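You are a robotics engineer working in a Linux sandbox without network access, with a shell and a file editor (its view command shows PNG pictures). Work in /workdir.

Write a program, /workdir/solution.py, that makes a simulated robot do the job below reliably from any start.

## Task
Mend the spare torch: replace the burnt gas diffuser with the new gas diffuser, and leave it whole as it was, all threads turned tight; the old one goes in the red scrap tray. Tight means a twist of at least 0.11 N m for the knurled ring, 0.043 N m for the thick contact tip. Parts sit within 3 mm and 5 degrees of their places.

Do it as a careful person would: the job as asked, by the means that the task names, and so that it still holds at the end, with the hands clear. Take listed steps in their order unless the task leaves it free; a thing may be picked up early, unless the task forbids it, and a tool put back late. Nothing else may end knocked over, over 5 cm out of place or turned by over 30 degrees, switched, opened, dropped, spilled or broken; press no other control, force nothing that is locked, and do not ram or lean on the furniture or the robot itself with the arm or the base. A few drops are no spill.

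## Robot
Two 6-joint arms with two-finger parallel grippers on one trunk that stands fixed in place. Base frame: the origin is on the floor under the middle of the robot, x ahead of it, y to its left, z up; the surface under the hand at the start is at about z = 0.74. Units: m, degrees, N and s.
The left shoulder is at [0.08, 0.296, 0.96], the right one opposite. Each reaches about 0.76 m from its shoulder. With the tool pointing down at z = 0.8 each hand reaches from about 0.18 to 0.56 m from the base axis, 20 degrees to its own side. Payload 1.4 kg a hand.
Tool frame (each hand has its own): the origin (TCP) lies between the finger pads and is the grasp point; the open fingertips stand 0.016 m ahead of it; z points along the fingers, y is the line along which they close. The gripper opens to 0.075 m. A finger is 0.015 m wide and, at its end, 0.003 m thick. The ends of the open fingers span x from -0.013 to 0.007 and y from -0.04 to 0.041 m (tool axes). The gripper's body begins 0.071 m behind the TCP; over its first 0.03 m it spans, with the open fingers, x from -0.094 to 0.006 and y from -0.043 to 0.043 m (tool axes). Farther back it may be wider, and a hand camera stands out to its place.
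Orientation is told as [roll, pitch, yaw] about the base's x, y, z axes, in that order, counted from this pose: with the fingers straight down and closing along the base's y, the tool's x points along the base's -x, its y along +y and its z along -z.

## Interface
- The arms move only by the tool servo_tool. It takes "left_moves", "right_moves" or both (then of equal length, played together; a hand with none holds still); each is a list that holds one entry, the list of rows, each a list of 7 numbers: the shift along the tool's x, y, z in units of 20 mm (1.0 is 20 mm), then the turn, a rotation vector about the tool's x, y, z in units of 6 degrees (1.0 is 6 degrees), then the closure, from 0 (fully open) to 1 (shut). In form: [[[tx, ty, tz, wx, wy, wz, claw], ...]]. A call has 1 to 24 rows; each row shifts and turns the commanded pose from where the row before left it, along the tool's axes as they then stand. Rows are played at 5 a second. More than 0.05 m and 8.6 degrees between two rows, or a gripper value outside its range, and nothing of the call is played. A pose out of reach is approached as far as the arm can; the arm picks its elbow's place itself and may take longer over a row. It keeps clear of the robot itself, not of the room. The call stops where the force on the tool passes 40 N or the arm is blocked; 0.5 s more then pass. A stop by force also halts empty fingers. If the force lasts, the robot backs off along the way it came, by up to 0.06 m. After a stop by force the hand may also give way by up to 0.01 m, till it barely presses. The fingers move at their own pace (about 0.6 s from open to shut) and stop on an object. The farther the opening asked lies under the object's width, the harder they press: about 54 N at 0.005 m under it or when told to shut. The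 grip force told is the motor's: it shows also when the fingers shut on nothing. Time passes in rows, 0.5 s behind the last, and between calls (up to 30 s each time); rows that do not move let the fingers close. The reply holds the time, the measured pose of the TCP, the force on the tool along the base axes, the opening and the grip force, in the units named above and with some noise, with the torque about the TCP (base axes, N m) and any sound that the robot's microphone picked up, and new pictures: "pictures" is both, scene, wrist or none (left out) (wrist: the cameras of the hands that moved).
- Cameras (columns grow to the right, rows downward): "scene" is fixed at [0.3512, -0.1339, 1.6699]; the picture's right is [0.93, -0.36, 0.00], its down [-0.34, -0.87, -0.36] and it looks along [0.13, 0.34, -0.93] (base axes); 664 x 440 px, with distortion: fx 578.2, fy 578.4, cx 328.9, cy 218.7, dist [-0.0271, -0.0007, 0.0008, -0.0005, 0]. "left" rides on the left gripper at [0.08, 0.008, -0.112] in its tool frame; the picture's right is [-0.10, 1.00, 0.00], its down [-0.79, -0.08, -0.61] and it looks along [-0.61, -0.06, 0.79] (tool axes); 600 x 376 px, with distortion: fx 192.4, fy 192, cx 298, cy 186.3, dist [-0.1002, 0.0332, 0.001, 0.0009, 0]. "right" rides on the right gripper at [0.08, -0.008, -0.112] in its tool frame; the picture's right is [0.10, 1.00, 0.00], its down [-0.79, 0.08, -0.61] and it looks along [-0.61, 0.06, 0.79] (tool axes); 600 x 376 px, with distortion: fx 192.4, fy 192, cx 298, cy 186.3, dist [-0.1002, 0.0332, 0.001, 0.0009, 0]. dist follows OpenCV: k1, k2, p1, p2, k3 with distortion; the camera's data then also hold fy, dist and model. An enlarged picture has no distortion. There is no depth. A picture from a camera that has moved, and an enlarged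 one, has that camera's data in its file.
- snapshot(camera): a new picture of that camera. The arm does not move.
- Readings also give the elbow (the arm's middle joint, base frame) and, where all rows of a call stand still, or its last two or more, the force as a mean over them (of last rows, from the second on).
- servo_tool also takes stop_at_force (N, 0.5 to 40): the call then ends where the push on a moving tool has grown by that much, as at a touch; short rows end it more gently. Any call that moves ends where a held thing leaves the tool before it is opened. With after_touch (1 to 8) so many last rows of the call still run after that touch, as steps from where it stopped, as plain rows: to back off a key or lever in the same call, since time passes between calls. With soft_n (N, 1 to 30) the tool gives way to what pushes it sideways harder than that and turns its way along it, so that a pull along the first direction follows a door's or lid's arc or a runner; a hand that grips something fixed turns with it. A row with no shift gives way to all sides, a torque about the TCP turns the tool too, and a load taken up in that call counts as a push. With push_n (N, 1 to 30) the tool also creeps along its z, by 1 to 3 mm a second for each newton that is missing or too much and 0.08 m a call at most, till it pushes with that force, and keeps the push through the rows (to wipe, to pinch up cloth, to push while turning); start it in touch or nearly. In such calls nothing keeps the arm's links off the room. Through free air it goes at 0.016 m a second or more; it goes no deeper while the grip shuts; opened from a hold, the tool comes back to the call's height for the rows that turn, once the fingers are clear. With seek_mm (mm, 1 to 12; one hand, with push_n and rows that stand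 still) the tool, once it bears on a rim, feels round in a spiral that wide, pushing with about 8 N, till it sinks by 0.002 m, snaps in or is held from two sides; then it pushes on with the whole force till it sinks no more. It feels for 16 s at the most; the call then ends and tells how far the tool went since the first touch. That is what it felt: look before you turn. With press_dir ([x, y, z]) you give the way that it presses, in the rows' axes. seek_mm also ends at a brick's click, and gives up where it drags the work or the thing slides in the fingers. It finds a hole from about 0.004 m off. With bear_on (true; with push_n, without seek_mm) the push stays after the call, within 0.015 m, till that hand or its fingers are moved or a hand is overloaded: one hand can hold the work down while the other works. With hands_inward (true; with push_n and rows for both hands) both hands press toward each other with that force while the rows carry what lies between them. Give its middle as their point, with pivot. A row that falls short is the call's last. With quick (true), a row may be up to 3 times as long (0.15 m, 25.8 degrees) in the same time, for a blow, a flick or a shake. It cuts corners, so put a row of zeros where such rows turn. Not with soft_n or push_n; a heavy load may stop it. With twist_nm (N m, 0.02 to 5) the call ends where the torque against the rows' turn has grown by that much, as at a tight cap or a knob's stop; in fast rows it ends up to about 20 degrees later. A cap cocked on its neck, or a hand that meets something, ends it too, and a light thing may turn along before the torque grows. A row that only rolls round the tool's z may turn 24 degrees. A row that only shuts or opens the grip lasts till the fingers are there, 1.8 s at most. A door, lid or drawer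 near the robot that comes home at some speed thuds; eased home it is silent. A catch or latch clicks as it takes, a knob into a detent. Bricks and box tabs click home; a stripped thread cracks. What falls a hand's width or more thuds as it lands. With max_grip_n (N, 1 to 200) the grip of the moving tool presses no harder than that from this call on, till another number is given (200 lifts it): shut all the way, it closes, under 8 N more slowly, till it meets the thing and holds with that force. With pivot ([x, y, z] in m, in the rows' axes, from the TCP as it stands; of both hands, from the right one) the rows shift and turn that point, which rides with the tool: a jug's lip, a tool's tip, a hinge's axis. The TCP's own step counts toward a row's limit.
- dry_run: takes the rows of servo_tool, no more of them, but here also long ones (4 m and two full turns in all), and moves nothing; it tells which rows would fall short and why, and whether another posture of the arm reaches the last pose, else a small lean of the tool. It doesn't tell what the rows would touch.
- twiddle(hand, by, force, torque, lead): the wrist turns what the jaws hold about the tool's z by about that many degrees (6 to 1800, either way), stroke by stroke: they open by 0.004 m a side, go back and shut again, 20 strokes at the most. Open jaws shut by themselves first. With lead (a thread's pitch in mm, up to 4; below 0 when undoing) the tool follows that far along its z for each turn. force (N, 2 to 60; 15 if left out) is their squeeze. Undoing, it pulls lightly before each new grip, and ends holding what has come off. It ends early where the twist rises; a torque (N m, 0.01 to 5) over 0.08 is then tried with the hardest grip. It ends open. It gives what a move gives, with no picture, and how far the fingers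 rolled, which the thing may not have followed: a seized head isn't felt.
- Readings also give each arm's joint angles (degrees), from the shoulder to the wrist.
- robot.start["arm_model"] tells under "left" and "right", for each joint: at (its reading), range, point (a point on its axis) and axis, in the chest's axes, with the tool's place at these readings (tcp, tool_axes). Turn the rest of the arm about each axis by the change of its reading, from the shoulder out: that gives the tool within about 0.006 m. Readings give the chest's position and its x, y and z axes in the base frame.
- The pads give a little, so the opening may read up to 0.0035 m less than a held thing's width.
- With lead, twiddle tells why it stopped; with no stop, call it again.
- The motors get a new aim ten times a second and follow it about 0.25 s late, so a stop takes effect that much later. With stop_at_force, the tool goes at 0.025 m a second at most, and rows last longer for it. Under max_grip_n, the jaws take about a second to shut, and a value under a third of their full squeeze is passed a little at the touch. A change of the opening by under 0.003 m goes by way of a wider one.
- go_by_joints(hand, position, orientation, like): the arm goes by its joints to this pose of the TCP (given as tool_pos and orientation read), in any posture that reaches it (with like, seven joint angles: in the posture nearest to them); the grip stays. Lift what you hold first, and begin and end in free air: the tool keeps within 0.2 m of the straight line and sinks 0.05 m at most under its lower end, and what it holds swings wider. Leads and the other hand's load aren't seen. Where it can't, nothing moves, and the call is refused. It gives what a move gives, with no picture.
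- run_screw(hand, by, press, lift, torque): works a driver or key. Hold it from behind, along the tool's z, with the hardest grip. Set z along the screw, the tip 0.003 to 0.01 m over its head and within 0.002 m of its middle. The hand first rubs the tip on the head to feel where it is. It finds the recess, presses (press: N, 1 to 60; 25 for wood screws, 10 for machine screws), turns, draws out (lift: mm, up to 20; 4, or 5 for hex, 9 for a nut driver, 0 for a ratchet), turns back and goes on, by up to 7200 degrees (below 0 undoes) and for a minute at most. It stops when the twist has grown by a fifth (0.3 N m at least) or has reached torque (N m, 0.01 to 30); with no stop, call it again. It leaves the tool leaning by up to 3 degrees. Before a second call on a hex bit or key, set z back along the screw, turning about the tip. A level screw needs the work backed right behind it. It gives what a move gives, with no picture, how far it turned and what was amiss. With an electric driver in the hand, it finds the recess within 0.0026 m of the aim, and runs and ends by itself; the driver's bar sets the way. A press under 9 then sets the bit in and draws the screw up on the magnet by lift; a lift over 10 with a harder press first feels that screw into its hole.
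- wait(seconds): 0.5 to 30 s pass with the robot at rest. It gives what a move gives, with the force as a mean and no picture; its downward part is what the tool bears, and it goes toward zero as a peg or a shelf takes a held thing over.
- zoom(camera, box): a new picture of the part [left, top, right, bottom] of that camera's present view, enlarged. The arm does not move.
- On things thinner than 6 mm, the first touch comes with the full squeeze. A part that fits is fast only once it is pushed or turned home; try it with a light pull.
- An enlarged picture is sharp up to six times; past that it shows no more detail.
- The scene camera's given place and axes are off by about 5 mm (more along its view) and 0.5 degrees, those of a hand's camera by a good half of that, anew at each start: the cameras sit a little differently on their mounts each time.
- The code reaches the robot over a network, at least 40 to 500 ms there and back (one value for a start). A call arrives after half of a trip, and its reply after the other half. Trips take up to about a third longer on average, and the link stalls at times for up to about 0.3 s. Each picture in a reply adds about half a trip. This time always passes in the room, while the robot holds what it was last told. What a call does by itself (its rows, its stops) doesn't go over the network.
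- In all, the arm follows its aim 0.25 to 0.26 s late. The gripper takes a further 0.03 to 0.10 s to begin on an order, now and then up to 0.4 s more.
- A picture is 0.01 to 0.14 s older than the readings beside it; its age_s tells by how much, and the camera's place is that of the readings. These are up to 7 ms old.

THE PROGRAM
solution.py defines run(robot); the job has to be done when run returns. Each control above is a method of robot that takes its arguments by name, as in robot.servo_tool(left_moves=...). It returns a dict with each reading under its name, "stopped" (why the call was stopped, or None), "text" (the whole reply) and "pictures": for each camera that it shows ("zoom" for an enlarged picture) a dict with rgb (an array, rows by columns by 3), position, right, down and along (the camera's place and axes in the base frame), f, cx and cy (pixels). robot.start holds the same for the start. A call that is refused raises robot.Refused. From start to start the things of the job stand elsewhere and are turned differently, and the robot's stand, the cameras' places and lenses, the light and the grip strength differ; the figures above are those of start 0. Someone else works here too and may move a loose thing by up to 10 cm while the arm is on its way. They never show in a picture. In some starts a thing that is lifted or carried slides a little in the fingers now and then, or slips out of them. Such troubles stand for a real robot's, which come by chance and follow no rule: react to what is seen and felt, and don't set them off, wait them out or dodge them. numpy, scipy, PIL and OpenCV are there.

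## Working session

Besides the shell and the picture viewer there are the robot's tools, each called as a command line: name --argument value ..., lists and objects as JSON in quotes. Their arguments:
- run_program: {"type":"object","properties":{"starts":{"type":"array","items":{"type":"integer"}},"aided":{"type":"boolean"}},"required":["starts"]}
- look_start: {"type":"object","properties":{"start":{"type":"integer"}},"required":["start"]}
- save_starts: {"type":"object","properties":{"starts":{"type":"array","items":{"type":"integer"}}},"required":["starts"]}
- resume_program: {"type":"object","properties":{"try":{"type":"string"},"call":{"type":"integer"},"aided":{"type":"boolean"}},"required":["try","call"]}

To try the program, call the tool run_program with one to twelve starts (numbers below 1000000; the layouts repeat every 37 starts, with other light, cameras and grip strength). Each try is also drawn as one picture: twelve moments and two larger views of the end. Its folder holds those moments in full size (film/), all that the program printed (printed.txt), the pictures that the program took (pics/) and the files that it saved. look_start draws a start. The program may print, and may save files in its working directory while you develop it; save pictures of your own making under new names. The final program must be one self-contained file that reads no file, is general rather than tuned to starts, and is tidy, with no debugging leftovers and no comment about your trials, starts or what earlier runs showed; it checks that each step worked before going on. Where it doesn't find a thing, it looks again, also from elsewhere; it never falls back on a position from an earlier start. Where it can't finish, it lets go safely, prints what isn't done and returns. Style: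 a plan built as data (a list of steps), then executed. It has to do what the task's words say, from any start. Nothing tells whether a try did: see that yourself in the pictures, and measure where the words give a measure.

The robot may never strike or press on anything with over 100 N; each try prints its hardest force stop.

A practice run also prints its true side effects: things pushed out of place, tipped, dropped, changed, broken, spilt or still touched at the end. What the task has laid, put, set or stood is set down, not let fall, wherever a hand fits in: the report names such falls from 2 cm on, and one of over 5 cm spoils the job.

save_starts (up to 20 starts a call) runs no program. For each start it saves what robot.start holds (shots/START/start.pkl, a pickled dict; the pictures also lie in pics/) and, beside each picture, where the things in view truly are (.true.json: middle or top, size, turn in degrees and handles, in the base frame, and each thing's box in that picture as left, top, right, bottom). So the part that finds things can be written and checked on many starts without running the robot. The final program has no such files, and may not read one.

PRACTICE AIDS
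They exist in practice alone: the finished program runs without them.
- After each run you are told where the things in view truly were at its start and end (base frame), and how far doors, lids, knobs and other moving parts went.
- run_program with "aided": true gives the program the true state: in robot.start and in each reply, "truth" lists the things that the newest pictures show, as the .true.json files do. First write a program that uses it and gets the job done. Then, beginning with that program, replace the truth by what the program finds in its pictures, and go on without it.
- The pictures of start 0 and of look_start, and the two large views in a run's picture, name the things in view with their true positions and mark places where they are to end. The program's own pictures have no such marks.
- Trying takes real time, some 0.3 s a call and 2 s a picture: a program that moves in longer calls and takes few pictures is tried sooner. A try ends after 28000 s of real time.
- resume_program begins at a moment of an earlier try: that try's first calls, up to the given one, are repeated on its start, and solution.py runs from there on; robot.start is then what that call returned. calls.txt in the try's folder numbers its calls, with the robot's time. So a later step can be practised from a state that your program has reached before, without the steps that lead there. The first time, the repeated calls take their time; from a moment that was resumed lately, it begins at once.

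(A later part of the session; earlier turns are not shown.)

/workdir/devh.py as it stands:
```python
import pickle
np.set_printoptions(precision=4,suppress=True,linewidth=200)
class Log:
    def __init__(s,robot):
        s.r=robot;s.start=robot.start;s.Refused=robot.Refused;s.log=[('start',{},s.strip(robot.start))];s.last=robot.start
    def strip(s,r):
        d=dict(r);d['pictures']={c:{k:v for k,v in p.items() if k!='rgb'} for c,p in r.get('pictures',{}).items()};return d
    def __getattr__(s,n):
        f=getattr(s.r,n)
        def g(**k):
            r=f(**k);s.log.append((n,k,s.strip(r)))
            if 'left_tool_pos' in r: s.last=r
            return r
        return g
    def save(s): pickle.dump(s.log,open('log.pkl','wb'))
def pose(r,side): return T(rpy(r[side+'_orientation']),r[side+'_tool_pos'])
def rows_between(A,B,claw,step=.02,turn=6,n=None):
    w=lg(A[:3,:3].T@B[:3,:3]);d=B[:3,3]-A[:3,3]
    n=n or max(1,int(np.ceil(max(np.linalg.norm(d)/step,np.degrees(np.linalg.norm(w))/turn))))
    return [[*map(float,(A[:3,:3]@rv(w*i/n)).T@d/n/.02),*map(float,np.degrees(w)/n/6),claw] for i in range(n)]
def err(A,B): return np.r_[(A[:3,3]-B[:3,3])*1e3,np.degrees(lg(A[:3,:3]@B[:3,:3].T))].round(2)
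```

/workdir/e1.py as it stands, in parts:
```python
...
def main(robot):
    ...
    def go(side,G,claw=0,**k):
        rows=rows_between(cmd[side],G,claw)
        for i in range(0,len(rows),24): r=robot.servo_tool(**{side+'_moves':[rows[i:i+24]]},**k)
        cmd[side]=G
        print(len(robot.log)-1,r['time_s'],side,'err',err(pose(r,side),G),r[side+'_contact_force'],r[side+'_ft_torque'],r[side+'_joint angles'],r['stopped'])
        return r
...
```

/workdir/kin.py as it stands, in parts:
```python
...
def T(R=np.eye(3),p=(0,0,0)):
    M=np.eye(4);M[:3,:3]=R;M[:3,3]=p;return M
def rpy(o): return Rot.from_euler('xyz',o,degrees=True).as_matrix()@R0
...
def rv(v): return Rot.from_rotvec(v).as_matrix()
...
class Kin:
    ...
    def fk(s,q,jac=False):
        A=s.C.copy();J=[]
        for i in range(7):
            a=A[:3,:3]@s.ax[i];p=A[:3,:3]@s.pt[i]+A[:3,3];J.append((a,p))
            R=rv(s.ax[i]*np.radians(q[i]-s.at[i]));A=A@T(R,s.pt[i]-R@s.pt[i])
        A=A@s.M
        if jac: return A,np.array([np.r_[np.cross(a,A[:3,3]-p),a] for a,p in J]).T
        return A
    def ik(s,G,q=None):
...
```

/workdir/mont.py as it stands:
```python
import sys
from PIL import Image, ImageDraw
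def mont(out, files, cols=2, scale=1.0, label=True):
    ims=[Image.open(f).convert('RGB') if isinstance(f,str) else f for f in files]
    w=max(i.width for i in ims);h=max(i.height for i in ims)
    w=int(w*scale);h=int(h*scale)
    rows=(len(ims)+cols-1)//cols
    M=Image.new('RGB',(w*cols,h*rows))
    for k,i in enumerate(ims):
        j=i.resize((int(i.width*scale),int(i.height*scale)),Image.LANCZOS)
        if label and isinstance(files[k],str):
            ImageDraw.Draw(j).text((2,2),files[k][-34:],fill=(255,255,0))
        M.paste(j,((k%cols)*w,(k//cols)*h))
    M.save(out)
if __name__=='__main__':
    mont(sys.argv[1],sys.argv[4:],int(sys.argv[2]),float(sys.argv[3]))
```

run_program --starts '[0]' --aided true

```text
start 0: the program ran to its end; ended at 60 s after 61 calls; force stops 0; side effects: none; picture: runs/003_start0/film.png
truly, at the start (base frame, m): new gas diffuser middle [0.417, 0.049, 0.761], turned 120.0 degrees; thick contact tip middle [0.452, 0.2, 0.852], turned -90.0 degrees; copper nozzle middle [0.452, 0.2, 0.831], turned -90.0 degrees; scrap top [0.52, 0.057, 0.754], turned 3.0 degrees; spare torch neck middle [0.505, 0.2, 0.795], turned -90.0 degrees; torch parts board middle [0.52, 0.2, 0.751], turned -90.0 degrees; red scrap tray middle [0.52, 0.057, 0.762], turned 3.0 degrees
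truly, at the end (base frame, m): new gas diffuser middle [0.417, 0.049, 0.761], turned 120.0 degrees; thick contact tip middle [0.452, 0.2, 0.852], turned -90.0 degrees; copper nozzle middle [0.452, 0.2, 0.831], turned -90.0 degrees; scrap top [0.52, 0.057, 0.754], turned 3.0 degrees; spare torch neck middle [0.505, 0.2, 0.795], turned -90.0 degrees; torch parts board middle [0.52, 0.2, 0.751], turned -90.0 degrees; red scrap tray middle [0.52, 0.057, 0.762], turned 3.0 degrees; torch leaflet middle [0.792, 0.152, 0.873], turned -84.0 degrees
 [ 2.2  2.3  2.6 -0.1 -0.7 -0.4] [1.3, 0.5, 0.9] [0.01, 0.04, -0.03] [12.7, 41.2, 0.0, 61.5, 76.6, 90.1, 12.3] None
32 34.9 left err [ 2.1  2.3  1.6 -0.1 -0.7 -0.4] [1.6, -0.7, 0.3] [-0.02, -0.04, -0.03] [12.7, 41.2, 0.0, 61.5, 76.6, 90.1, 12.3] None
33 35.7 left err [ 1.7  2.1  0.4 -0.1 -0.6 -0.4] [-0.8, -0.2, -1.2] [-0.01, -0.03, -0.02] [12.7, 41.2, 0.0, 61.5, 76.7, 90.1, 12.3] None
34 36.5 left err [ 1.6  2.  -0.6 -0.1 -0.6 -0.4] [0.1, 1.2, -0.8] [0.01, -0.02, -0.03] [12.7, 41.2, 0.0, 61.5, 76.7, 90.1, 12.3] None
35 37.3 left err [ 1.5  2.2 -1.5 -0.1 -0.6 -0.4] [-1.5, -0.5, -0.4] [-0.01, -0.03, -0.02] [12.7, 41.2, 0.0, 61.5, 76.7, 90.1, 12.3] None
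36 38.1 left err [ 1.3  2.1 -2.4 -0.1 -0.6 -0.4] [-0.7, 0.2, -1.1] [-0.02, -0.07, -0.04] [12.7, 41.2, 0.0, 61.5, 76.8, 90.1, 12.3] None
37 38.9 left err [ 1.5  2.2 -1.4 -0.1 -0.6 -0.4] [0.4, 0.1, -0.9] [0.0, -0.03, -0.02] [12.7, 41.2, 0.0, 61.5, 76.7, 90.1, 12.3] None
38 39.8 left err [ 1.6  1.9 -0.5 -0.1 -0.6 -0.4] [-0.4, 0.4, -0.3] [-0.01, 0.0, -0.06] [12.7, 41.2, 0.0, 61.5, 76.7, 90.1, 12.3] None
39 40.6 left err [ 1.7  2.1  0.5 -0.1 -0.6 -0.4] [0.6, -0.9, -0.3] [0.03, -0.03, -0.04] [12.7, 41.2, 0.0, 61.5, 76.7, 90.1, 12.3] None
40 41.4 left err [ 1.9  1.8  1.4 -0.1 -0.7 -0.4] [0.0, 0.1, 1.2] [-0.02, -0.01, -0.02] [12.7, 41.2, 0.0, 61.5, 76.6, 90.1, 12.3] None
41 42.2 left err [ 2.   1.7  2.3 -0.1 -0.7 -0.4] [0.5, -0.9, 1.2] [0.01, 0.01, -0.05] [12.7, 41.2, 0.0, 61.5, 76.6, 90.1, 12.3] None
42 43.1 left err [ 1.9  1.7  2.3 -0.1 -0.7 -0.4] [1.3, 0.3, 0.1] [-0.01, 0.0, -0.02] [12.7, 41.2, 0.0, 61.5, 76.6, 90.1, 12.3] None
45 45.6 left err [-5.9  -0.4  -9.4   0.48  2.54 -2.53] [5.2, -0.7, 1.2] [0.03, 0.04, -0.02] [9.6, 38.3, 0.0, 69.5, 74.7, 90.1, 52.1] None
48 48.2 left err [-5.9  -1.7  -8.9   0.35  2.29 -2.59] [4.6, -0.9, 1.0] [0.02, 0.03, -0.05] [8.5, 30.1, 0.0, 82.1, 70.1, 90.1, 95.9] None
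51 53.7 left err [ 5.7   1.1   5.5  -0.46 -1.64  2.61] [1.8, 0.8, 1.1] [-0.02, -0.03, 0.04] [16.7, 40.0, 0.0, 62.8, 75.6, 90.0, -25.8] None
54 56.3 left err [-4.1   3.9  -8.9   0.95  2.42  2.62] [4.6, -1.9, 0.8] [0.02, 0.08, 0.04] [19.8, 35.6, 0.0, 73.6, 73.4, 90.0, -67.6] None
57 58.4 left err [-3.8   4.   -8.8   0.89  2.05  2.69] [3.7, -1.0, 0.7] [0.03, 0.05, 0.05] [20.1, 29.1, 0.0, 83.6, 69.6, 90.0, -102.2] None
taken dict_keys(['stopped', 'text', 'taken', 'truth', 'pictures'])
60 60.2 left err [-2.5   3.1  -8.8   0.72  1.93  1.29] [3.3, -0.7, 0.3] [-0.02, -0.01, 0.06] [20.1, 29.0, 0.0, 83.7, 69.4, 90.0, -103.7] None
```

```bash
cd /workdir; D=$(ls -d runs/* | tail -1); ls $D $D/pics; cat $D/printed.txt
```

```text
runs/003_start0:
calls.txt
film
film.png
log.pkl
pics
printed.txt
solution.py

runs/003_start0/pics:
000_left.json
000_left.png
000_right.json
000_right.png
000_scene.json
000_scene.png
004_scene.json
004_scene.png
005_zoom.json
005_zoom.png
006_zoom.json
006_zoom.png
007_zoom.json
007_zoom.png
050_left.json
050_left.png
051_zoom.json
051_zoom.png
053_left.json
053_left.png
054_zoom.json
054_zoom.png
057_left.json
057_left.png
058_zoom.json
058_zoom.png
061_left.json
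061_left.png
062_zoom.json
062_zoom.png
064_left.json
064_left.png
065_zoom.json
065_zoom.png
067_left.json
067_left.png
068_zoom.json
068_zoom.png
071_zoom.json
071_zoom.png
1 4.0 right err [ 3.8  3.9 -1.7  0.5 -0.4 -1.1] [0.3, 0.7, -0.9] [0.04, -0.01, 0.0] [-11.6, -6.6, 0.0, 106.6, 79.7, 89.4, -10.5] None
time_s: 4.0
left_tool_pos: [0.3196, 0.2367, 0.9923]
left_orientation: [0.0, -0.8, -0.6]
left_contact_force: [-0.5, -0.2, 0.0]
left_ft_torque: [-0.01, 0.01, -0.05]
left_gripper_width: 0.0749
left_finger_force: 0.0
left_joint angles: [11.9, 7.6, 0.0, 93.6, 78.0, 90.2, 11.3]
left_elbow: [0.1178, 0.2902, 1.2233]
right_tool_pos: [0.2538, -0.3461, 0.9983]
right_orientation: [0.5, -0.4, -1.1]
right_contact_force: [0.3, 0.7, -0.9]
right_ft_torque: [0.04, -0.01, 0.0]
right_gripper_width: 0.075
right_finger_force: 0.0
right_joint angles: [-11.6, -6.6, 0.0, 106.6, 79.7, 89.4, -10.5]
right_elbow: [0.0508, -0.2981, 1.2244]
right joints allow a turn about the tool's z of: [140.0, -110.0]
chest position: [0.0, -0.0001, 0.9599]
chest axes: [[1.0, 0.0, 0.0], [0.0, 1.0, 0.0], [0.0, 0.0, 1.0]]
2 7.4 left err [ 0.6   0.2  -2.2   1.4  -0.28  1.4 ] [-1.1, -1.7, -1.8] [0.05, -0.03, 0.07] [-40.1, 7.1, 0.0, 93.0, 78.8, 90.9, -38.8] None
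7 12.5 left err [ 1.4   3.2   3.2  -0.31 -1.7  -0.8 ] [-4.4, 0.9, -0.2] [0.0, -0.06, -0.05] [12.6, 39.7, 0.0, 63.7, 74.9, 90.1, 11.8] None
8 13.3 left err [-0.3  3.2  3.6 -0.2 -1.3 -0.4] [-4.1, 0.4, -1.2] [-0.03, -0.03, -0.02] [12.6, 39.7, 0.0, 63.6, 75.3, 90.1, 12.2] None
9 14.2 left err [-0.3  3.1  3.6 -0.2 -1.3 -0.4] [-4.4, 1.1, -0.5] [0.05, -0.02, -0.02] [12.6, 39.7, 0.0, 63.6, 75.4, 90.1, 12.2] None
10 15.0 left err [-0.2  3.1  3.6 -0.2 -1.3 -0.4] [-3.1, 0.6, -0.8] [0.03, -0.02, -0.04] [12.6, 39.7, 0.0, 63.6, 75.4, 90.1, 12.2] None
[-0.1  2.9  3.6 -0.2 -1.3 -0.4] time_s: 17.6
left_tool_pos: [0.4519, 0.2029, 0.9236]
left_orientation: [-0.2, -1.3, -0.4]
left_contact_force: [-3.7, 1.1, 0.4]
left_mean force: [-4.02, 0.98, -1.11]
left_ft_torque: [0.02, -0.06, -0.04]
left_gripper_width: 0.0749
left_finger_force: 0.0
left_joint angles: [12.6, 39.8, 0.0, 63.5, 75.4, 90.1, 12.2]
left_elbow: [0.2435, 0.2572, 1.1638]
right_tool_pos: [0.2537, -0.3474, 0.9986]
right_orientation: [0.5, -0.4, -0.2]
right_contact_force: [0.1, -0.2, 0.0]
right_mean force: [0.18, 0.44, -0.46]
right_ft_torque: [0.04, -0.01, -0.01]
right_gripper_width: 0.075
right_finger_force: 0.2
right_joint angles: [-11.7, -6.6, 0.0, 106.6, 79.7, 89.4, -11.5]
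right_elbow: [0.0508, -0.2981, 1.2244]
chest position: [0.0, -0.0001, 0.9599]
chest axes: [[1.0, 0.0, 0.0], [0.0, 1.0, 0.0], [0.0, 0.0, 1.0]]
12 18.4 left err [-0.4  2.8  4.5 -0.2 -1.4 -0.4] [-5.4, 0.9, -2.2] [-0.03, -0.03, -0.04] [12.6, 39.8, 0.0, 63.3, 75.5, 90.1, 12.2] None
13 19.2 left err [-0.8  2.6  3.9 -0.2 -1.3 -0.4] [-4.5, 1.4, -0.6] [-0.03, 0.01, 0.0] [12.6, 40.1, 0.0, 63.0, 75.6, 90.1, 12.2] None
14 20.1 left err [-0.3  2.5  4.9 -0.2 -1.4 -0.4] [-4.5, 1.8, -1.3] [0.01, -0.06, -0.04] [12.6, 40.4, 0.0, 62.2, 76.0, 90.1, 12.2] None
15 20.9 left err [ 0.5  2.   4.2 -0.2 -1.4 -0.4] [-4.5, 1.8, -1.1] [0.0, -0.06, 0.01] [12.6, 41.0, 0.0, 61.4, 76.2, 90.1, 12.2] None
16 21.7 left err [ 0.3  2.1  5.4 -0.2 -1.4 -0.3] [-5.0, 1.3, -2.0] [0.01, -0.08, -0.03] [12.6, 41.2, 0.0, 60.8, 76.6, 90.1, 12.2] None
17 22.5 left err [ 1.2  2.   5.5 -0.2 -1.4 -0.4] [-4.4, 1.3, -0.8] [0.03, -0.04, -0.03] [12.6, 41.2, 0.0, 60.7, 76.6, 90.1, 12.2] None
18 23.4 left err [ 2.4   1.6   5.6  -0.31 -1.5  -0.4 ] [-1.7, -0.1, -0.2] [0.01, -0.05, -0.07] [12.6, 41.2, 0.0, 60.7, 76.6, 90.1, 12.2] None
19 24.2 left err [ 3.5   1.4   5.6  -0.31 -1.5  -0.4 ] [-0.1, -0.1, -0.3] [0.05, -0.04, -0.04] [12.6, 41.2, 0.0, 60.7, 76.6, 90.1, 12.2] None
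20 25.0 left err [ 4.6   1.4   5.6  -0.31 -1.5  -0.4 ] [1.7, -0.4, 1.1] [-0.01, -0.04, -0.04] [12.6, 41.2, 0.0, 60.7, 76.6, 90.1, 12.2] None
21 25.8 left err [ 3.5  1.6  3.8 -0.2 -1.1 -0.4] [2.4, 0.5, 0.9] [-0.02, -0.04, -0.02] [12.7, 41.2, 0.0, 61.2, 76.6, 90.1, 12.3] None
22 26.6 left err [ 3.4  0.9  3.7 -0.2 -1.  -0.4] [1.7, -0.2, 0.0] [0.0, 0.0, 0.0] [12.6, 41.2, 0.0, 61.2, 76.6, 90.1, 12.2] None
23 27.4 left err [ 3.6  0.8  3.5 -0.2 -1.  -0.3] [1.7, -0.4, 1.1] [0.02, 0.03, 0.01] [12.5, 41.2, 0.0, 61.2, 76.6, 90.1, 12.2] None
24 28.3 left err [ 3.6  0.1  3.4 -0.2 -1.  -0.3] [2.0, 0.4, 0.7] [-0.02, -0.02, 0.0] [12.5, 41.2, 0.0, 61.3, 76.6, 90.1, 12.2] None
25 29.1 left err [ 3.3 -0.1  3.2 -0.1 -0.9 -0.2] [2.3, -0.2, 0.3] [0.02, -0.03, -0.02] [12.4, 41.2, 0.0, 61.4, 76.6, 90.1, 12.2] None
26 29.9 left err [ 3.2 -0.9  3.  -0.1 -0.9 -0.1] [2.4, -0.5, 1.2] [-0.02, 0.0, -0.03] [12.4, 41.2, 0.0, 61.4, 76.6, 90.1, 12.2] None
27 30.7 left err [ 3.2 -0.2  3.  -0.1 -0.9 -0.2] [2.0, -0.5, 1.1] [0.01, 0.01, 0.03] [12.4, 41.2, 0.0, 61.4, 76.6, 90.1, 12.2] None
28 31.6 left err [ 2.7  0.2  2.7 -0.1 -0.8 -0.2] [1.6, 0.6, 0.9] [-0.01, 0.0, -0.01] [12.5, 41.2, 0.0, 61.5, 76.6, 90.1, 12.2] None
29 32.4 left err [ 2.5  0.9  2.7 -0.1 -0.8 -0.3] [2.5, -0.7, 0.5] [0.04, -0.02, -0.05] [12.5, 41.2, 0.0, 61.5, 76.6, 90.1, 12.2] None
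30 33.2 left err [ 2.4  1.5  2.6 -0.1 -0.8 -0.4] [1.5, 0.1, 0.2] [0.01, -0.01, -0.06] [12.6, 41.2, 0.0, 61.5, 76.6, 90.1, 12.3] None
31 34.0 left err [ 2.2  2.3  2.6 -0.1 -0.7 -0.4] [1.3, 0.5, 0.9] [0.01, 0.04, -0.03] [12.7, 41.2, 0.0, 61.5, 76.6, 90.1, 12.3] None
32 34.9 left err [ 2.1  2.3  1.6 -0.1 -0.7 -0.4] [1.6, -0.7, 0.3] [-0.02, -0.04, -0.03] [12.7, 41.2, 0.0, 61.5, 76.6, 90.1, 12.3] None
33 35.7 left err [ 1.7  2.1  0.4 -0.1 -0.6 -0.4] [-0.8, -0.2, -1.2] [-0.01, -0.03, -0.02] [12.7, 41.2, 0.0, 61.5, 76.7, 90.1, 12.3] None
34 36.5 left err [ 1.6  2.  -0.6 -0.1 -0.6 -0.4] [0.1, 1.2, -0.8] [0.01, -0.02, -0.03] [12.7, 41.2, 0.0, 61.5, 76.7, 90.1, 12.3] None
35 37.3 left err [ 1.5  2.2 -1.5 -0.1 -0.6 -0.4] [-1.5, -0.5, -0.4] [-0.01, -0.03, -0.02] [12.7, 41.2, 0.0, 61.5, 76.7, 90.1, 12.3] None
36 38.1 left err [ 1.3  2.1 -2.4 -0.1 -0.6 -0.4] [-0.7, 0.2, -1.1] [-0.02, -0.07, -0.04] [12.7, 41.2, 0.0, 61.5, 76.8, 90.1, 12.3] None
37 38.9 left err [ 1.5  2.2 -1.4 -0.1 -0.6 -0.4] [0.4, 0.1, -0.9] [0.0, -0.03, -0.02] [12.7, 41.2, 0.0, 61.5, 76.7, 90.1, 12.3] None
38 39.8 left err [ 1.6  1.9 -0.5 -0.1 -0.6 -0.4] [-0.4, 0.4, -0.3] [-0.01, 0.0, -0.06] [12.7, 41.2, 0.0, 61.5, 76.7, 90.1, 12.3] None
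39 40.6 left err [ 1.7  2.1  0.5 -0.1 -0.6 -0.4] [0.6, -0.9, -0.3] [0.03, -0.03, -0.04] [12.7, 41.2, 0.0, 61.5, 76.7, 90.1, 12.3] None
40 41.4 left err [ 1.9  1.8  1.4 -0.1 -0.7 -0.4] [0.0, 0.1, 1.2] [-0.02, -0.01, -0.02] [12.7, 41.2, 0.0, 61.5, 76.6, 90.1, 12.3] None
41 42.2 left err [ 2.   1.7  2.3 -0.1 -0.7 -0.4] [0.5, -0.9, 1.2] [0.01, 0.01, -0.05] [12.7, 41.2, 0.0, 61.5, 76.6, 90.1, 12.3] None
42 43.1 left err [ 1.9  1.7  2.3 -0.1 -0.7 -0.4] [1.3, 0.3, 0.1] [-0.01, 0.0, -0.02] [12.7, 41.2, 0.0, 61.5, 76.6, 90.1, 12.3] None
45 45.6 left err [-5.9  -0.4  -9.4   0.48  2.54 -2.53] [5.2, -0.7, 1.2] [0.03, 0.04, -0.02] [9.6, 38.3, 0.0, 69.5, 74.7, 90.1, 52.1] None
48 48.2 left err [-5.9  -1.7  -8.9   0.35  2.29 -2.59] [4.6, -0.9, 1.0] [0.02, 0.03, -0.05] [8.5, 30.1, 0.0, 82.1, 70.1, 90.1, 95.9] None
51 53.7 left err [ 5.7   1.1   5.5  -0.46 -1.64  2.61] [1.8, 0.8, 1.1] [-0.02, -0.03, 0.04] [16.7, 40.0, 0.0, 62.8, 75.6, 90.0, -25.8] None
54 56.3 left err [-4.1   3.9  -8.9   0.95  2.42  2.62] [4.6, -1.9, 0.8] [0.02, 0.08, 0.04] [19.8, 35.6, 0.0, 73.6, 73.4, 90.0, -67.6] None
57 58.4 left err [-3.8   4.   -8.8   0.89  2.05  2.69] [3.7, -1.0, 0.7] [0.03, 0.05, 0.05] [20.1, 29.1, 0.0, 83.6, 69.6, 90.0, -102.2] None
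taken dict_keys(['stopped', 'text', 'taken', 'truth', 'pictures'])
60 60.2 left err [-2.5   3.1  -8.8   0.72  1.93  1.29] [3.3, -0.7, 0.3] [-0.02, -0.01, 0.06] [20.1, 29.0, 0.0, 83.7, 69.4, 90.0, -103.7] None
```

```bash
cd /workdir; cat > ana.py <<'E'
import pickle,numpy as np,sys
from kin import *
np.set_printoptions(precision=2,suppress=True,linewidth=200)
def pose(r,side): return T(rpy(r[side+'_orientation']),r[side+'_tool_pos'])
def replay(log,side='left'):
    st=log[0][2];K=Kin(st,side);C=pose(st,side)
    for i,(n,k,r) in enumerate(log):
        if n=='servo_tool' and side+'_moves' in k:
            for row in k[side+'_moves'][0]: C=C@T(rv(np.radians(np.array(row[3:6])*6)),np.array(row[:3])*.02)
            qm=K.ik(pose(r,side),r[side+'_joint angles'])[0];qc=K.ik(C,qm)[0]
            yield i,C,qc,qm,r,K
if __name__=='__main__':
    log=pickle.load(open(sys.argv[1]+'/log.pkl','rb'));I=[0,1,3,4,5,6]
    for i,C,qc,qm,r,K in replay(log):
        J=K.fk(qm,True)[1];tau=J.T@np.r_[r['left_contact_force'],r['left_ft_torque']]
        if i<24 or i>42:print(i,qm[I],(qc-qm)[I],tau[I])
E
python3 ana.py runs/003_start0; P=runs/003_start0/pics; python3 mont.py tmp/a.png 3 1 $P/050_left.png $P/053_left.png $P/057_left.png $P/051_zoom.png $P/054_zoom.png $P/058_zoom.png $P/006_zoom.png $P/007_zoom.png $P/071_zoom.png
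```

```text
2 [-40.2    7.11  92.93  78.84  90.9  -38.79] [-0.38  0.78 -1.35  1.68 -0.9  -1.77] [ 0.03  0.33  0.78  0.36 -0.13  0.15]
7 [12.54 39.65 63.76 74.85 90.05 11.75] [ 0.34  1.85 -2.11  1.99 -0.05  1.15] [ 0.12  0.18  1.06  1.02 -0.   -0.09]
8 [12.56 39.66 63.72 75.3  90.08 12.17] [ 0.32  1.84 -2.07  1.54 -0.08  0.73] [ 0.26  0.57  1.2   0.91 -0.1  -0.04]
9 [12.57 39.66 63.71 75.3  90.08 12.19] [ 0.31  1.84 -2.06  1.53 -0.08  0.71] [ 0.02  0.35  1.18  1.07  0.08 -0.07]
10 [12.57 39.69 63.67 75.32 90.08 12.18] [ 0.31  1.81 -2.01  1.52 -0.08  0.72] [ 0.1   0.41  0.91  0.72  0.02 -0.07]
12 [12.59 39.82 63.24 75.53 90.1  12.21] [ 0.26  1.97 -2.07  1.51 -0.1   0.67] [ 0.21  1.    1.74  1.2  -0.05 -0.08]
13 [12.59 40.11 62.89 75.67 90.08 12.21] [ 0.23  1.96 -2.22  1.57 -0.08  0.64] [-0.11  0.4   1.25  1.11  0.04 -0.06]
14 [12.57 40.43 62.12 76.03 90.1  12.19] [ 0.23  1.94 -1.94  1.41 -0.1   0.63] [-0.23  0.61  1.35  1.05  0.16 -0.12]
15 [12.58 40.97 61.37 76.24 90.1  12.2 ] [ 0.19  1.69 -1.69  1.41 -0.1   0.59] [-0.28  0.54  1.3   1.05  0.15 -0.07]
16 [12.54 41.2  60.71 76.67 90.1  12.25] [ 0.2   1.76 -1.54  1.19 -0.1   0.51] [ 0.    0.88  1.56  1.1   0.07 -0.09]
17 [12.56 41.18 60.72 76.68 90.1  12.18] [ 0.21  1.48 -1.04  0.97 -0.1   0.61] [-0.06  0.44  1.21  1.04  0.1  -0.09]
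18 [12.58 41.12 60.79 76.56 90.02 12.19] [ 0.22  1.25 -0.61  0.89 -0.02  0.62] [ 0.28  0.09  0.38  0.34 -0.06 -0.07]
19 [12.6  41.16 60.72 76.59 90.02 12.22] [ 0.22  0.92 -0.04  0.65 -0.02  0.63] [ 0.09  0.09  0.05 -0.02  0.04 -0.04]
20 [12.6  41.19 60.67 76.61 90.02 12.21] [ 0.26  0.6   0.5   0.43 -0.02  0.66] [ 0.03 -0.53 -0.69 -0.42 -0.02 -0.02]
21 [12.64 41.07 61.34 76.46 90.04 12.25] [ 0.25  0.44  0.31  0.37 -0.04  0.65] [-0.41 -0.47 -0.76 -0.55  0.15 -0.04]
22 [12.59 41.14 61.26 76.57 90.02 12.21] [ 0.16  0.3   0.5   0.22 -0.02  0.57] [-0.09 -0.06 -0.4  -0.41  0.03  0.01]
23 [12.47 41.13 61.32 76.52 90.02 12.18] [ 0.17  0.24  0.55  0.23 -0.02  0.47] [-0.02 -0.46 -0.61 -0.34 -0.    0.03]
45 [ 9.59 38.27 69.51 74.79 90.11 52.08] [-0.38 -1.88  0.63 -1.32 -0.11  2.14] [-0.23 -0.67 -1.56 -1.16  0.    0.16]
48 [ 8.45 30.11 82.05 70.15 90.06 95.88] [-0.36 -1.69  0.53 -1.16 -0.06  2.23] [-0.07 -0.57 -1.51 -1.09 -0.07  0.15]
51 [ 16.63  39.94  62.79  75.56  90.07 -25.74] [ 0.55  0.3   0.98  0.41 -0.07 -2.06] [-0.54 -0.51 -0.63 -0.36  0.22 -0.04]
54 [ 19.72  35.66  73.56  73.36  90.01 -67.64] [ 0.41 -2.1   1.09 -1.59 -0.01 -2.21] [ 0.26 -0.46 -1.41 -1.09 -0.01 -0.16]
57 [  20.05   29.07   83.6    69.56   90.07 -102.23] [ 0.26 -1.76  0.65 -1.12 -0.08 -2.44] [-0.02 -0.39 -1.18 -0.86  0.1  -0.11]
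60 [  20.04   29.01   83.67   69.38   89.98 -103.65] [ 0.27 -1.7   0.58 -0.94  0.01 -1.02] [-0.11 -0.29 -1.03 -0.82  0.08 -0.08]
```

View /workdir/tmp/a.png

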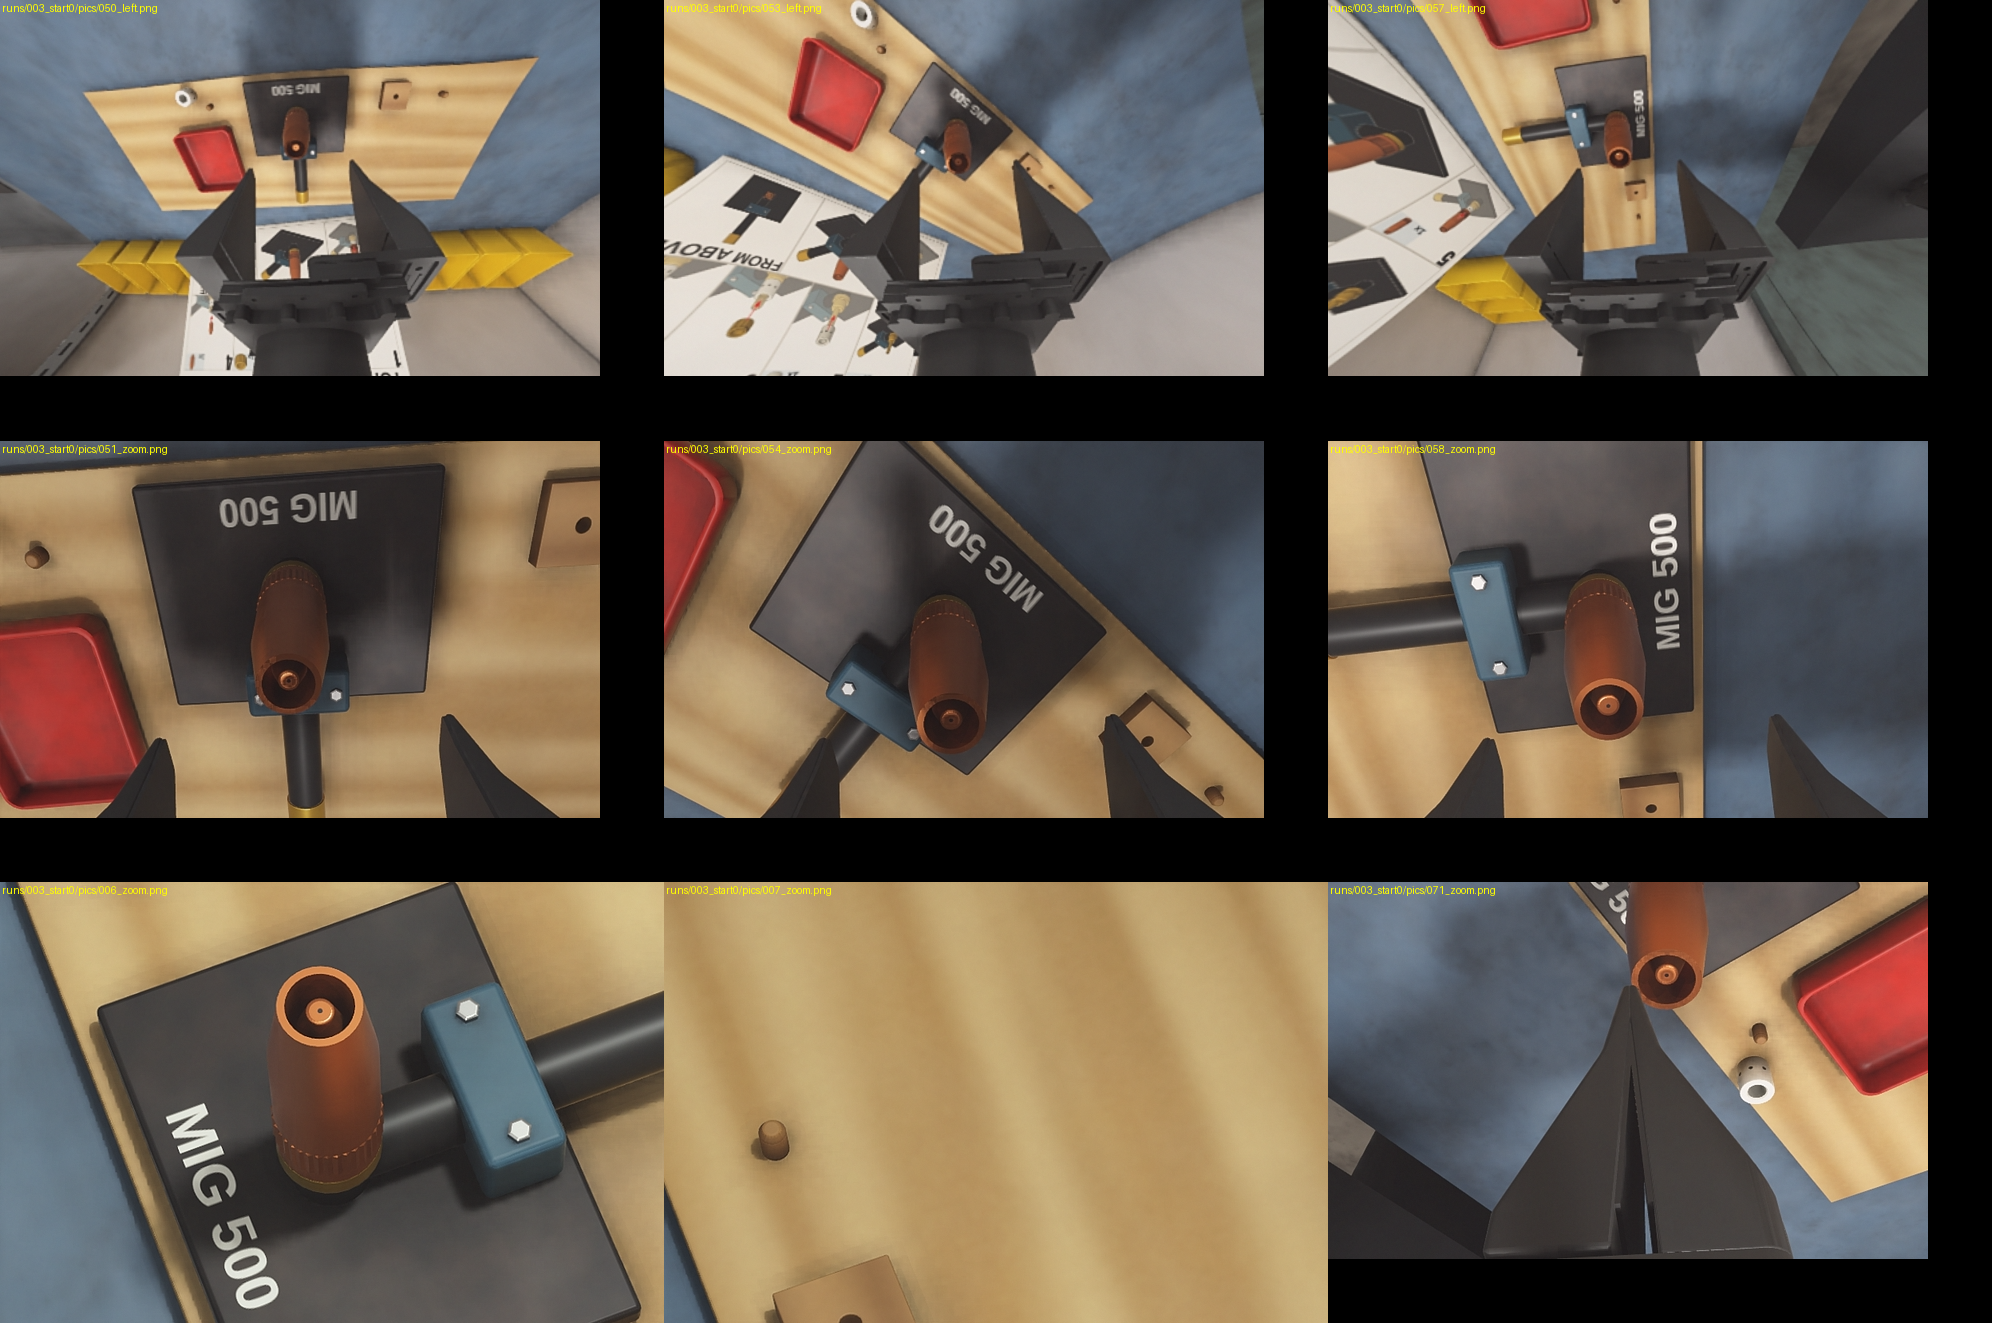

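```bash
cd /workdir
cat > vis0.py <<'E'
import numpy as np,cv2,json
from PIL import Image
from kin import *
def load(f):
    p=json.load(open(f[:-4]+'.json'));p['rgb']=np.array(Image.open(f).convert('RGB'));return p
class View:
    def __init__(s,p):
        s.rgb=p['rgb'].astype(np.float32);s.f=np.array([p['f'],p.get('fy',p['f'])]);s.c=np.array([p['cx'],p['cy']])
        s.k=np.array(p.get('dist',np.zeros(5)),float)
        R=np.array([p['right'],p['down'],p['along']]).T;u,_,v=np.linalg.svd(R)
        s.told=T(u@v,p['position']);s.pose=s.told.copy();s.h,s.w=s.rgb.shape[:2]
    def proj(s,P,pose=None):
        A=s.pose if pose is None else pose
        c=(np.asarray(P)-A[:3,3])@A[:3,:3];z=np.maximum(c[...,2],1e-3);x=np.clip(c[...,0]/z,-4,4);y=np.clip(c[...,1]/z,-4,4)
        r=x*x+y*y;k=s.k;g=1+r*(k[0]+r*(k[1]+r*k[4]))
        return np.stack([x*g+2*k[2]*x*y+k[3]*(r+2*x*x),y*g+k[2]*(r+2*y*y)+2*k[3]*x*y],-1)*s.f+s.c
    def ray(s,uv):
        K=np.array([[s.f[0],0,s.c[0]],[0,s.f[1],s.c[1]],[0,0,1]])
        n=cv2.undistortPoints(np.asarray(uv,float).reshape(-1,1,2),K,s.k).reshape(-1,2)
        return np.c_[n,np.ones(len(n))]@s.pose[:3,:3].T
    def onz(s,uv,z):
        d=s.ray(uv);o=s.pose[:3,3];return o+d*((z-o[2])/d[:,2])[:,None]
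    def at(s,uv,img=None):
        uv=uv.astype(np.float32);return cv2.remap(s.rgb if img is None else img,uv[...,0],uv[...,1],cv2.INTER_LINEAR,borderMode=cv2.BORDER_REPLICATE)
def draw(v,pts,sc=2,col=(0,255,0),im=None):
    if im is None: im=cv2.resize(v.rgb.clip(0,255).astype(np.uint8),None,fx=sc,fy=sc,interpolation=cv2.INTER_CUBIC)
    for p in pts:
        if abs(p).max()<5000: cv2.circle(im,tuple(int(x) for x in ((p+.5)*sc-.5)*16),10,col,-1,cv2.LINE_AA,4)
    return im
E
python3 - <<'E'
from vis0 import *
from scipy.optimize import least_squares
np.set_printoptions(precision=4,suppress=True,linewidth=200)
P='runs/003_start0/pics/'
print(open(P+'051_zoom.json').read())
# manual picks: name -> pixel
obs={'050_left':dict(bNR=(84,92),bNL=(538,58),bFR=(163,210),bFL=(454,198)),
'051_zoom':dict(pNR=(133,47),pNL=(444,24),pFR=(179,263),pFL=(425,250),bL=(336,254),noz=(289,242),tip=(289,239),pegR=(37,119),hole=(583,84)),
'054_zoom':dict(pNL=(442,190),pFR=(86,187),pFL=(304,333),bR=(184,248),noz=(287,282),tip=(287,278),hole=(484,300),pegL=(553,357)),
'058_zoom':dict(pNL=(365,269),pFL=(170,292),bR=(150,142),bL=(172,227),noz=(280,268),tip=(280,264),hole=(323,367)),
'006_zoom':dict(pNL=(97,125),pFL=(456,0),pFR=(641,425),bL=(468,127),bR=(520,247),noz=(320,124),tip=(320,129)),
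'007_zoom':dict(pegL=(108,249)),
'057_left':dict(bNL=(328,243),bFL=(257,252)),'053_left':dict(bNL=(428,203))}
grp={'050':0,'051':0,'053':1,'054':1,'057':2,'058':2,'006':3,'007':3}
V={k:View(load(P+k+'.png')) for k in obs}
def pts(g):
    return dict(bNR=(.4,-.11,.75),bNL=(.4,.51,.75),bFR=(.64,-.11,.75),bFL=(.64,.51,.75),pNR=(g[0],.13,g[2]),pNL=(g[0],.27,g[2]),pFR=(g[1],.13,g[2]),pFL=(g[1],.27,g[2]),bL=(g[3],.2+g[4],g[5]),bR=(g[3],.2-g[4],g[5]),noz=(.452,.2,.874),tip=(.452,.2,.871),pegR=(g[6],g[7],.762),hole=g[8:11],pegL=(g[11],g[12],.762))
g0=[.407,.517,.758,.5,.02,.79,.43,.08,.43,.33,.76,.43,.4]
def po(v,x): return T(rv(x[3:])@v.told[:3,:3],v.told[:3,3]+x[:3])
def res(x):
    Q=pts(x[24:]);return np.concatenate([V[k].proj(Q[n],po(V[k],x[6*grp[k[:3]]:][:6]))-uv for k in obs for n,uv in obs[k].items()])
r=least_squares(res,np.r_[np.zeros(24),g0]);print(r.x[24:],r.fun.std())
for i in range(4):print(r.x[6*i:6*i+3]*1e3,np.degrees(r.x[6*i+3:6*i+6]))
E
```

```text
{"position": [0.3727, 0.2096, 1.033], "right": [0.103, 0.9947, -0.0004], "down": [0.7798, -0.0805, 0.6209], "along": [0.6176, -0.0642, -0.7839], "f": 542.3, "cx": 294.3, "cy": 348.3, "age_s": 0.112}
[0.4095 0.5208 0.7586 0.5034 0.0194 0.788  0.4362 0.077  0.439  0.3401 0.756  0.437  0.4041] 2.7744162379948274
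[-3.4976 -1.5033  3.5216] [-0.3346  0.2081  2.25  ]
[ 0.1432 -3.6864  2.8427] [-0.312   0.1931  1.5032]
[ 1.6507 -1.978   4.9735] [-0.2746  0.4371 -0.2799]
[-21.7114   4.6525  10.2835] [-1.1078 -1.1899 -0.273 ]
```

```bash
cd /workdir; cat > e2.py <<'E'
def run(robot):
    robot=Log(robot)
    try: main(robot)
    finally: robot.save()
I=[0,1,3,4,5,6]
def main(robot):
    K=Kin(robot.start,'left')
    r=robot.go_by_joints(hand='right',position=[.25,-.35,1.0],orientation=[0,0,0]);print(r['text'])
    print(robot.dry_run(left_moves=[[[0,0,0,0,0,0,0]]])['text'])
    print(robot.dry_run(left_moves=[[[0,0,0,0,0,0,0],[-20,0,0,0,0,0,0]]])['text'])
    G=T(rpy([0,10.4,0]),[.452,.2,.92])
    G=T(rpy([0,-10.4,0]),[.452,.2,.92])
    r=robot.go_by_joints(hand='left',position=[.452,.2,.92],orientation=[0,-10.4,0]);print(r['time_s'],err(pose(r,'left'),G))
    q0=K.ik(G)[0];print(q0)
    S={'C':G}
    def play(qs,claw=0,**k):
        rows=[]
        for q in qs:
            B=K.fk(q);rows+=rows_between(S['C'],B,claw,n=1);S['C']=B
        r=robot.servo_tool(left_moves=[rows],**k)
        qm=K.ik(pose(r,'left'),r['left_joint angles'])[0]
        print(len(robot.log)-1,r['time_s'],(qm-q0)[I].round(2),(qs[-1]-qm)[I].round(2),r.get('left_mean force'),r['left_ft_torque'],r['stopped'])
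        return r
    D=np.array([.4,1.9,0,1.5,1.5,.9,.8])
    for j in I:
        for s in (1,-1):
            e=np.eye(7)[j]*s
            play([q0-e*3]+[q0-e*6]*4+[q0-e*3,q0]+[q0+e*D]*8)
            play([q0]*4)
            robot.zoom(camera='left',box=[70,0,530,288])
    for amp,n in((1.5,24),(2.5,24),(4,24)):
      for s in (1,-1):
        e=np.array([1,1,0,-1,1,1,1])*s
        play([q0+e*2]+[q0+e*3.5]*3+[q0+e*2,q0,q0])
        play([q0+e*D*amp*(1-i/(n-1))*(-1)**i*(.5 if i==0 else 1) for i in range(n)],quick=True)
        robot.zoom(camera='left',box=[70,0,530,288])
E
cat kin.py devh.py e2.py > solution.py
```

```text
(no output)
```

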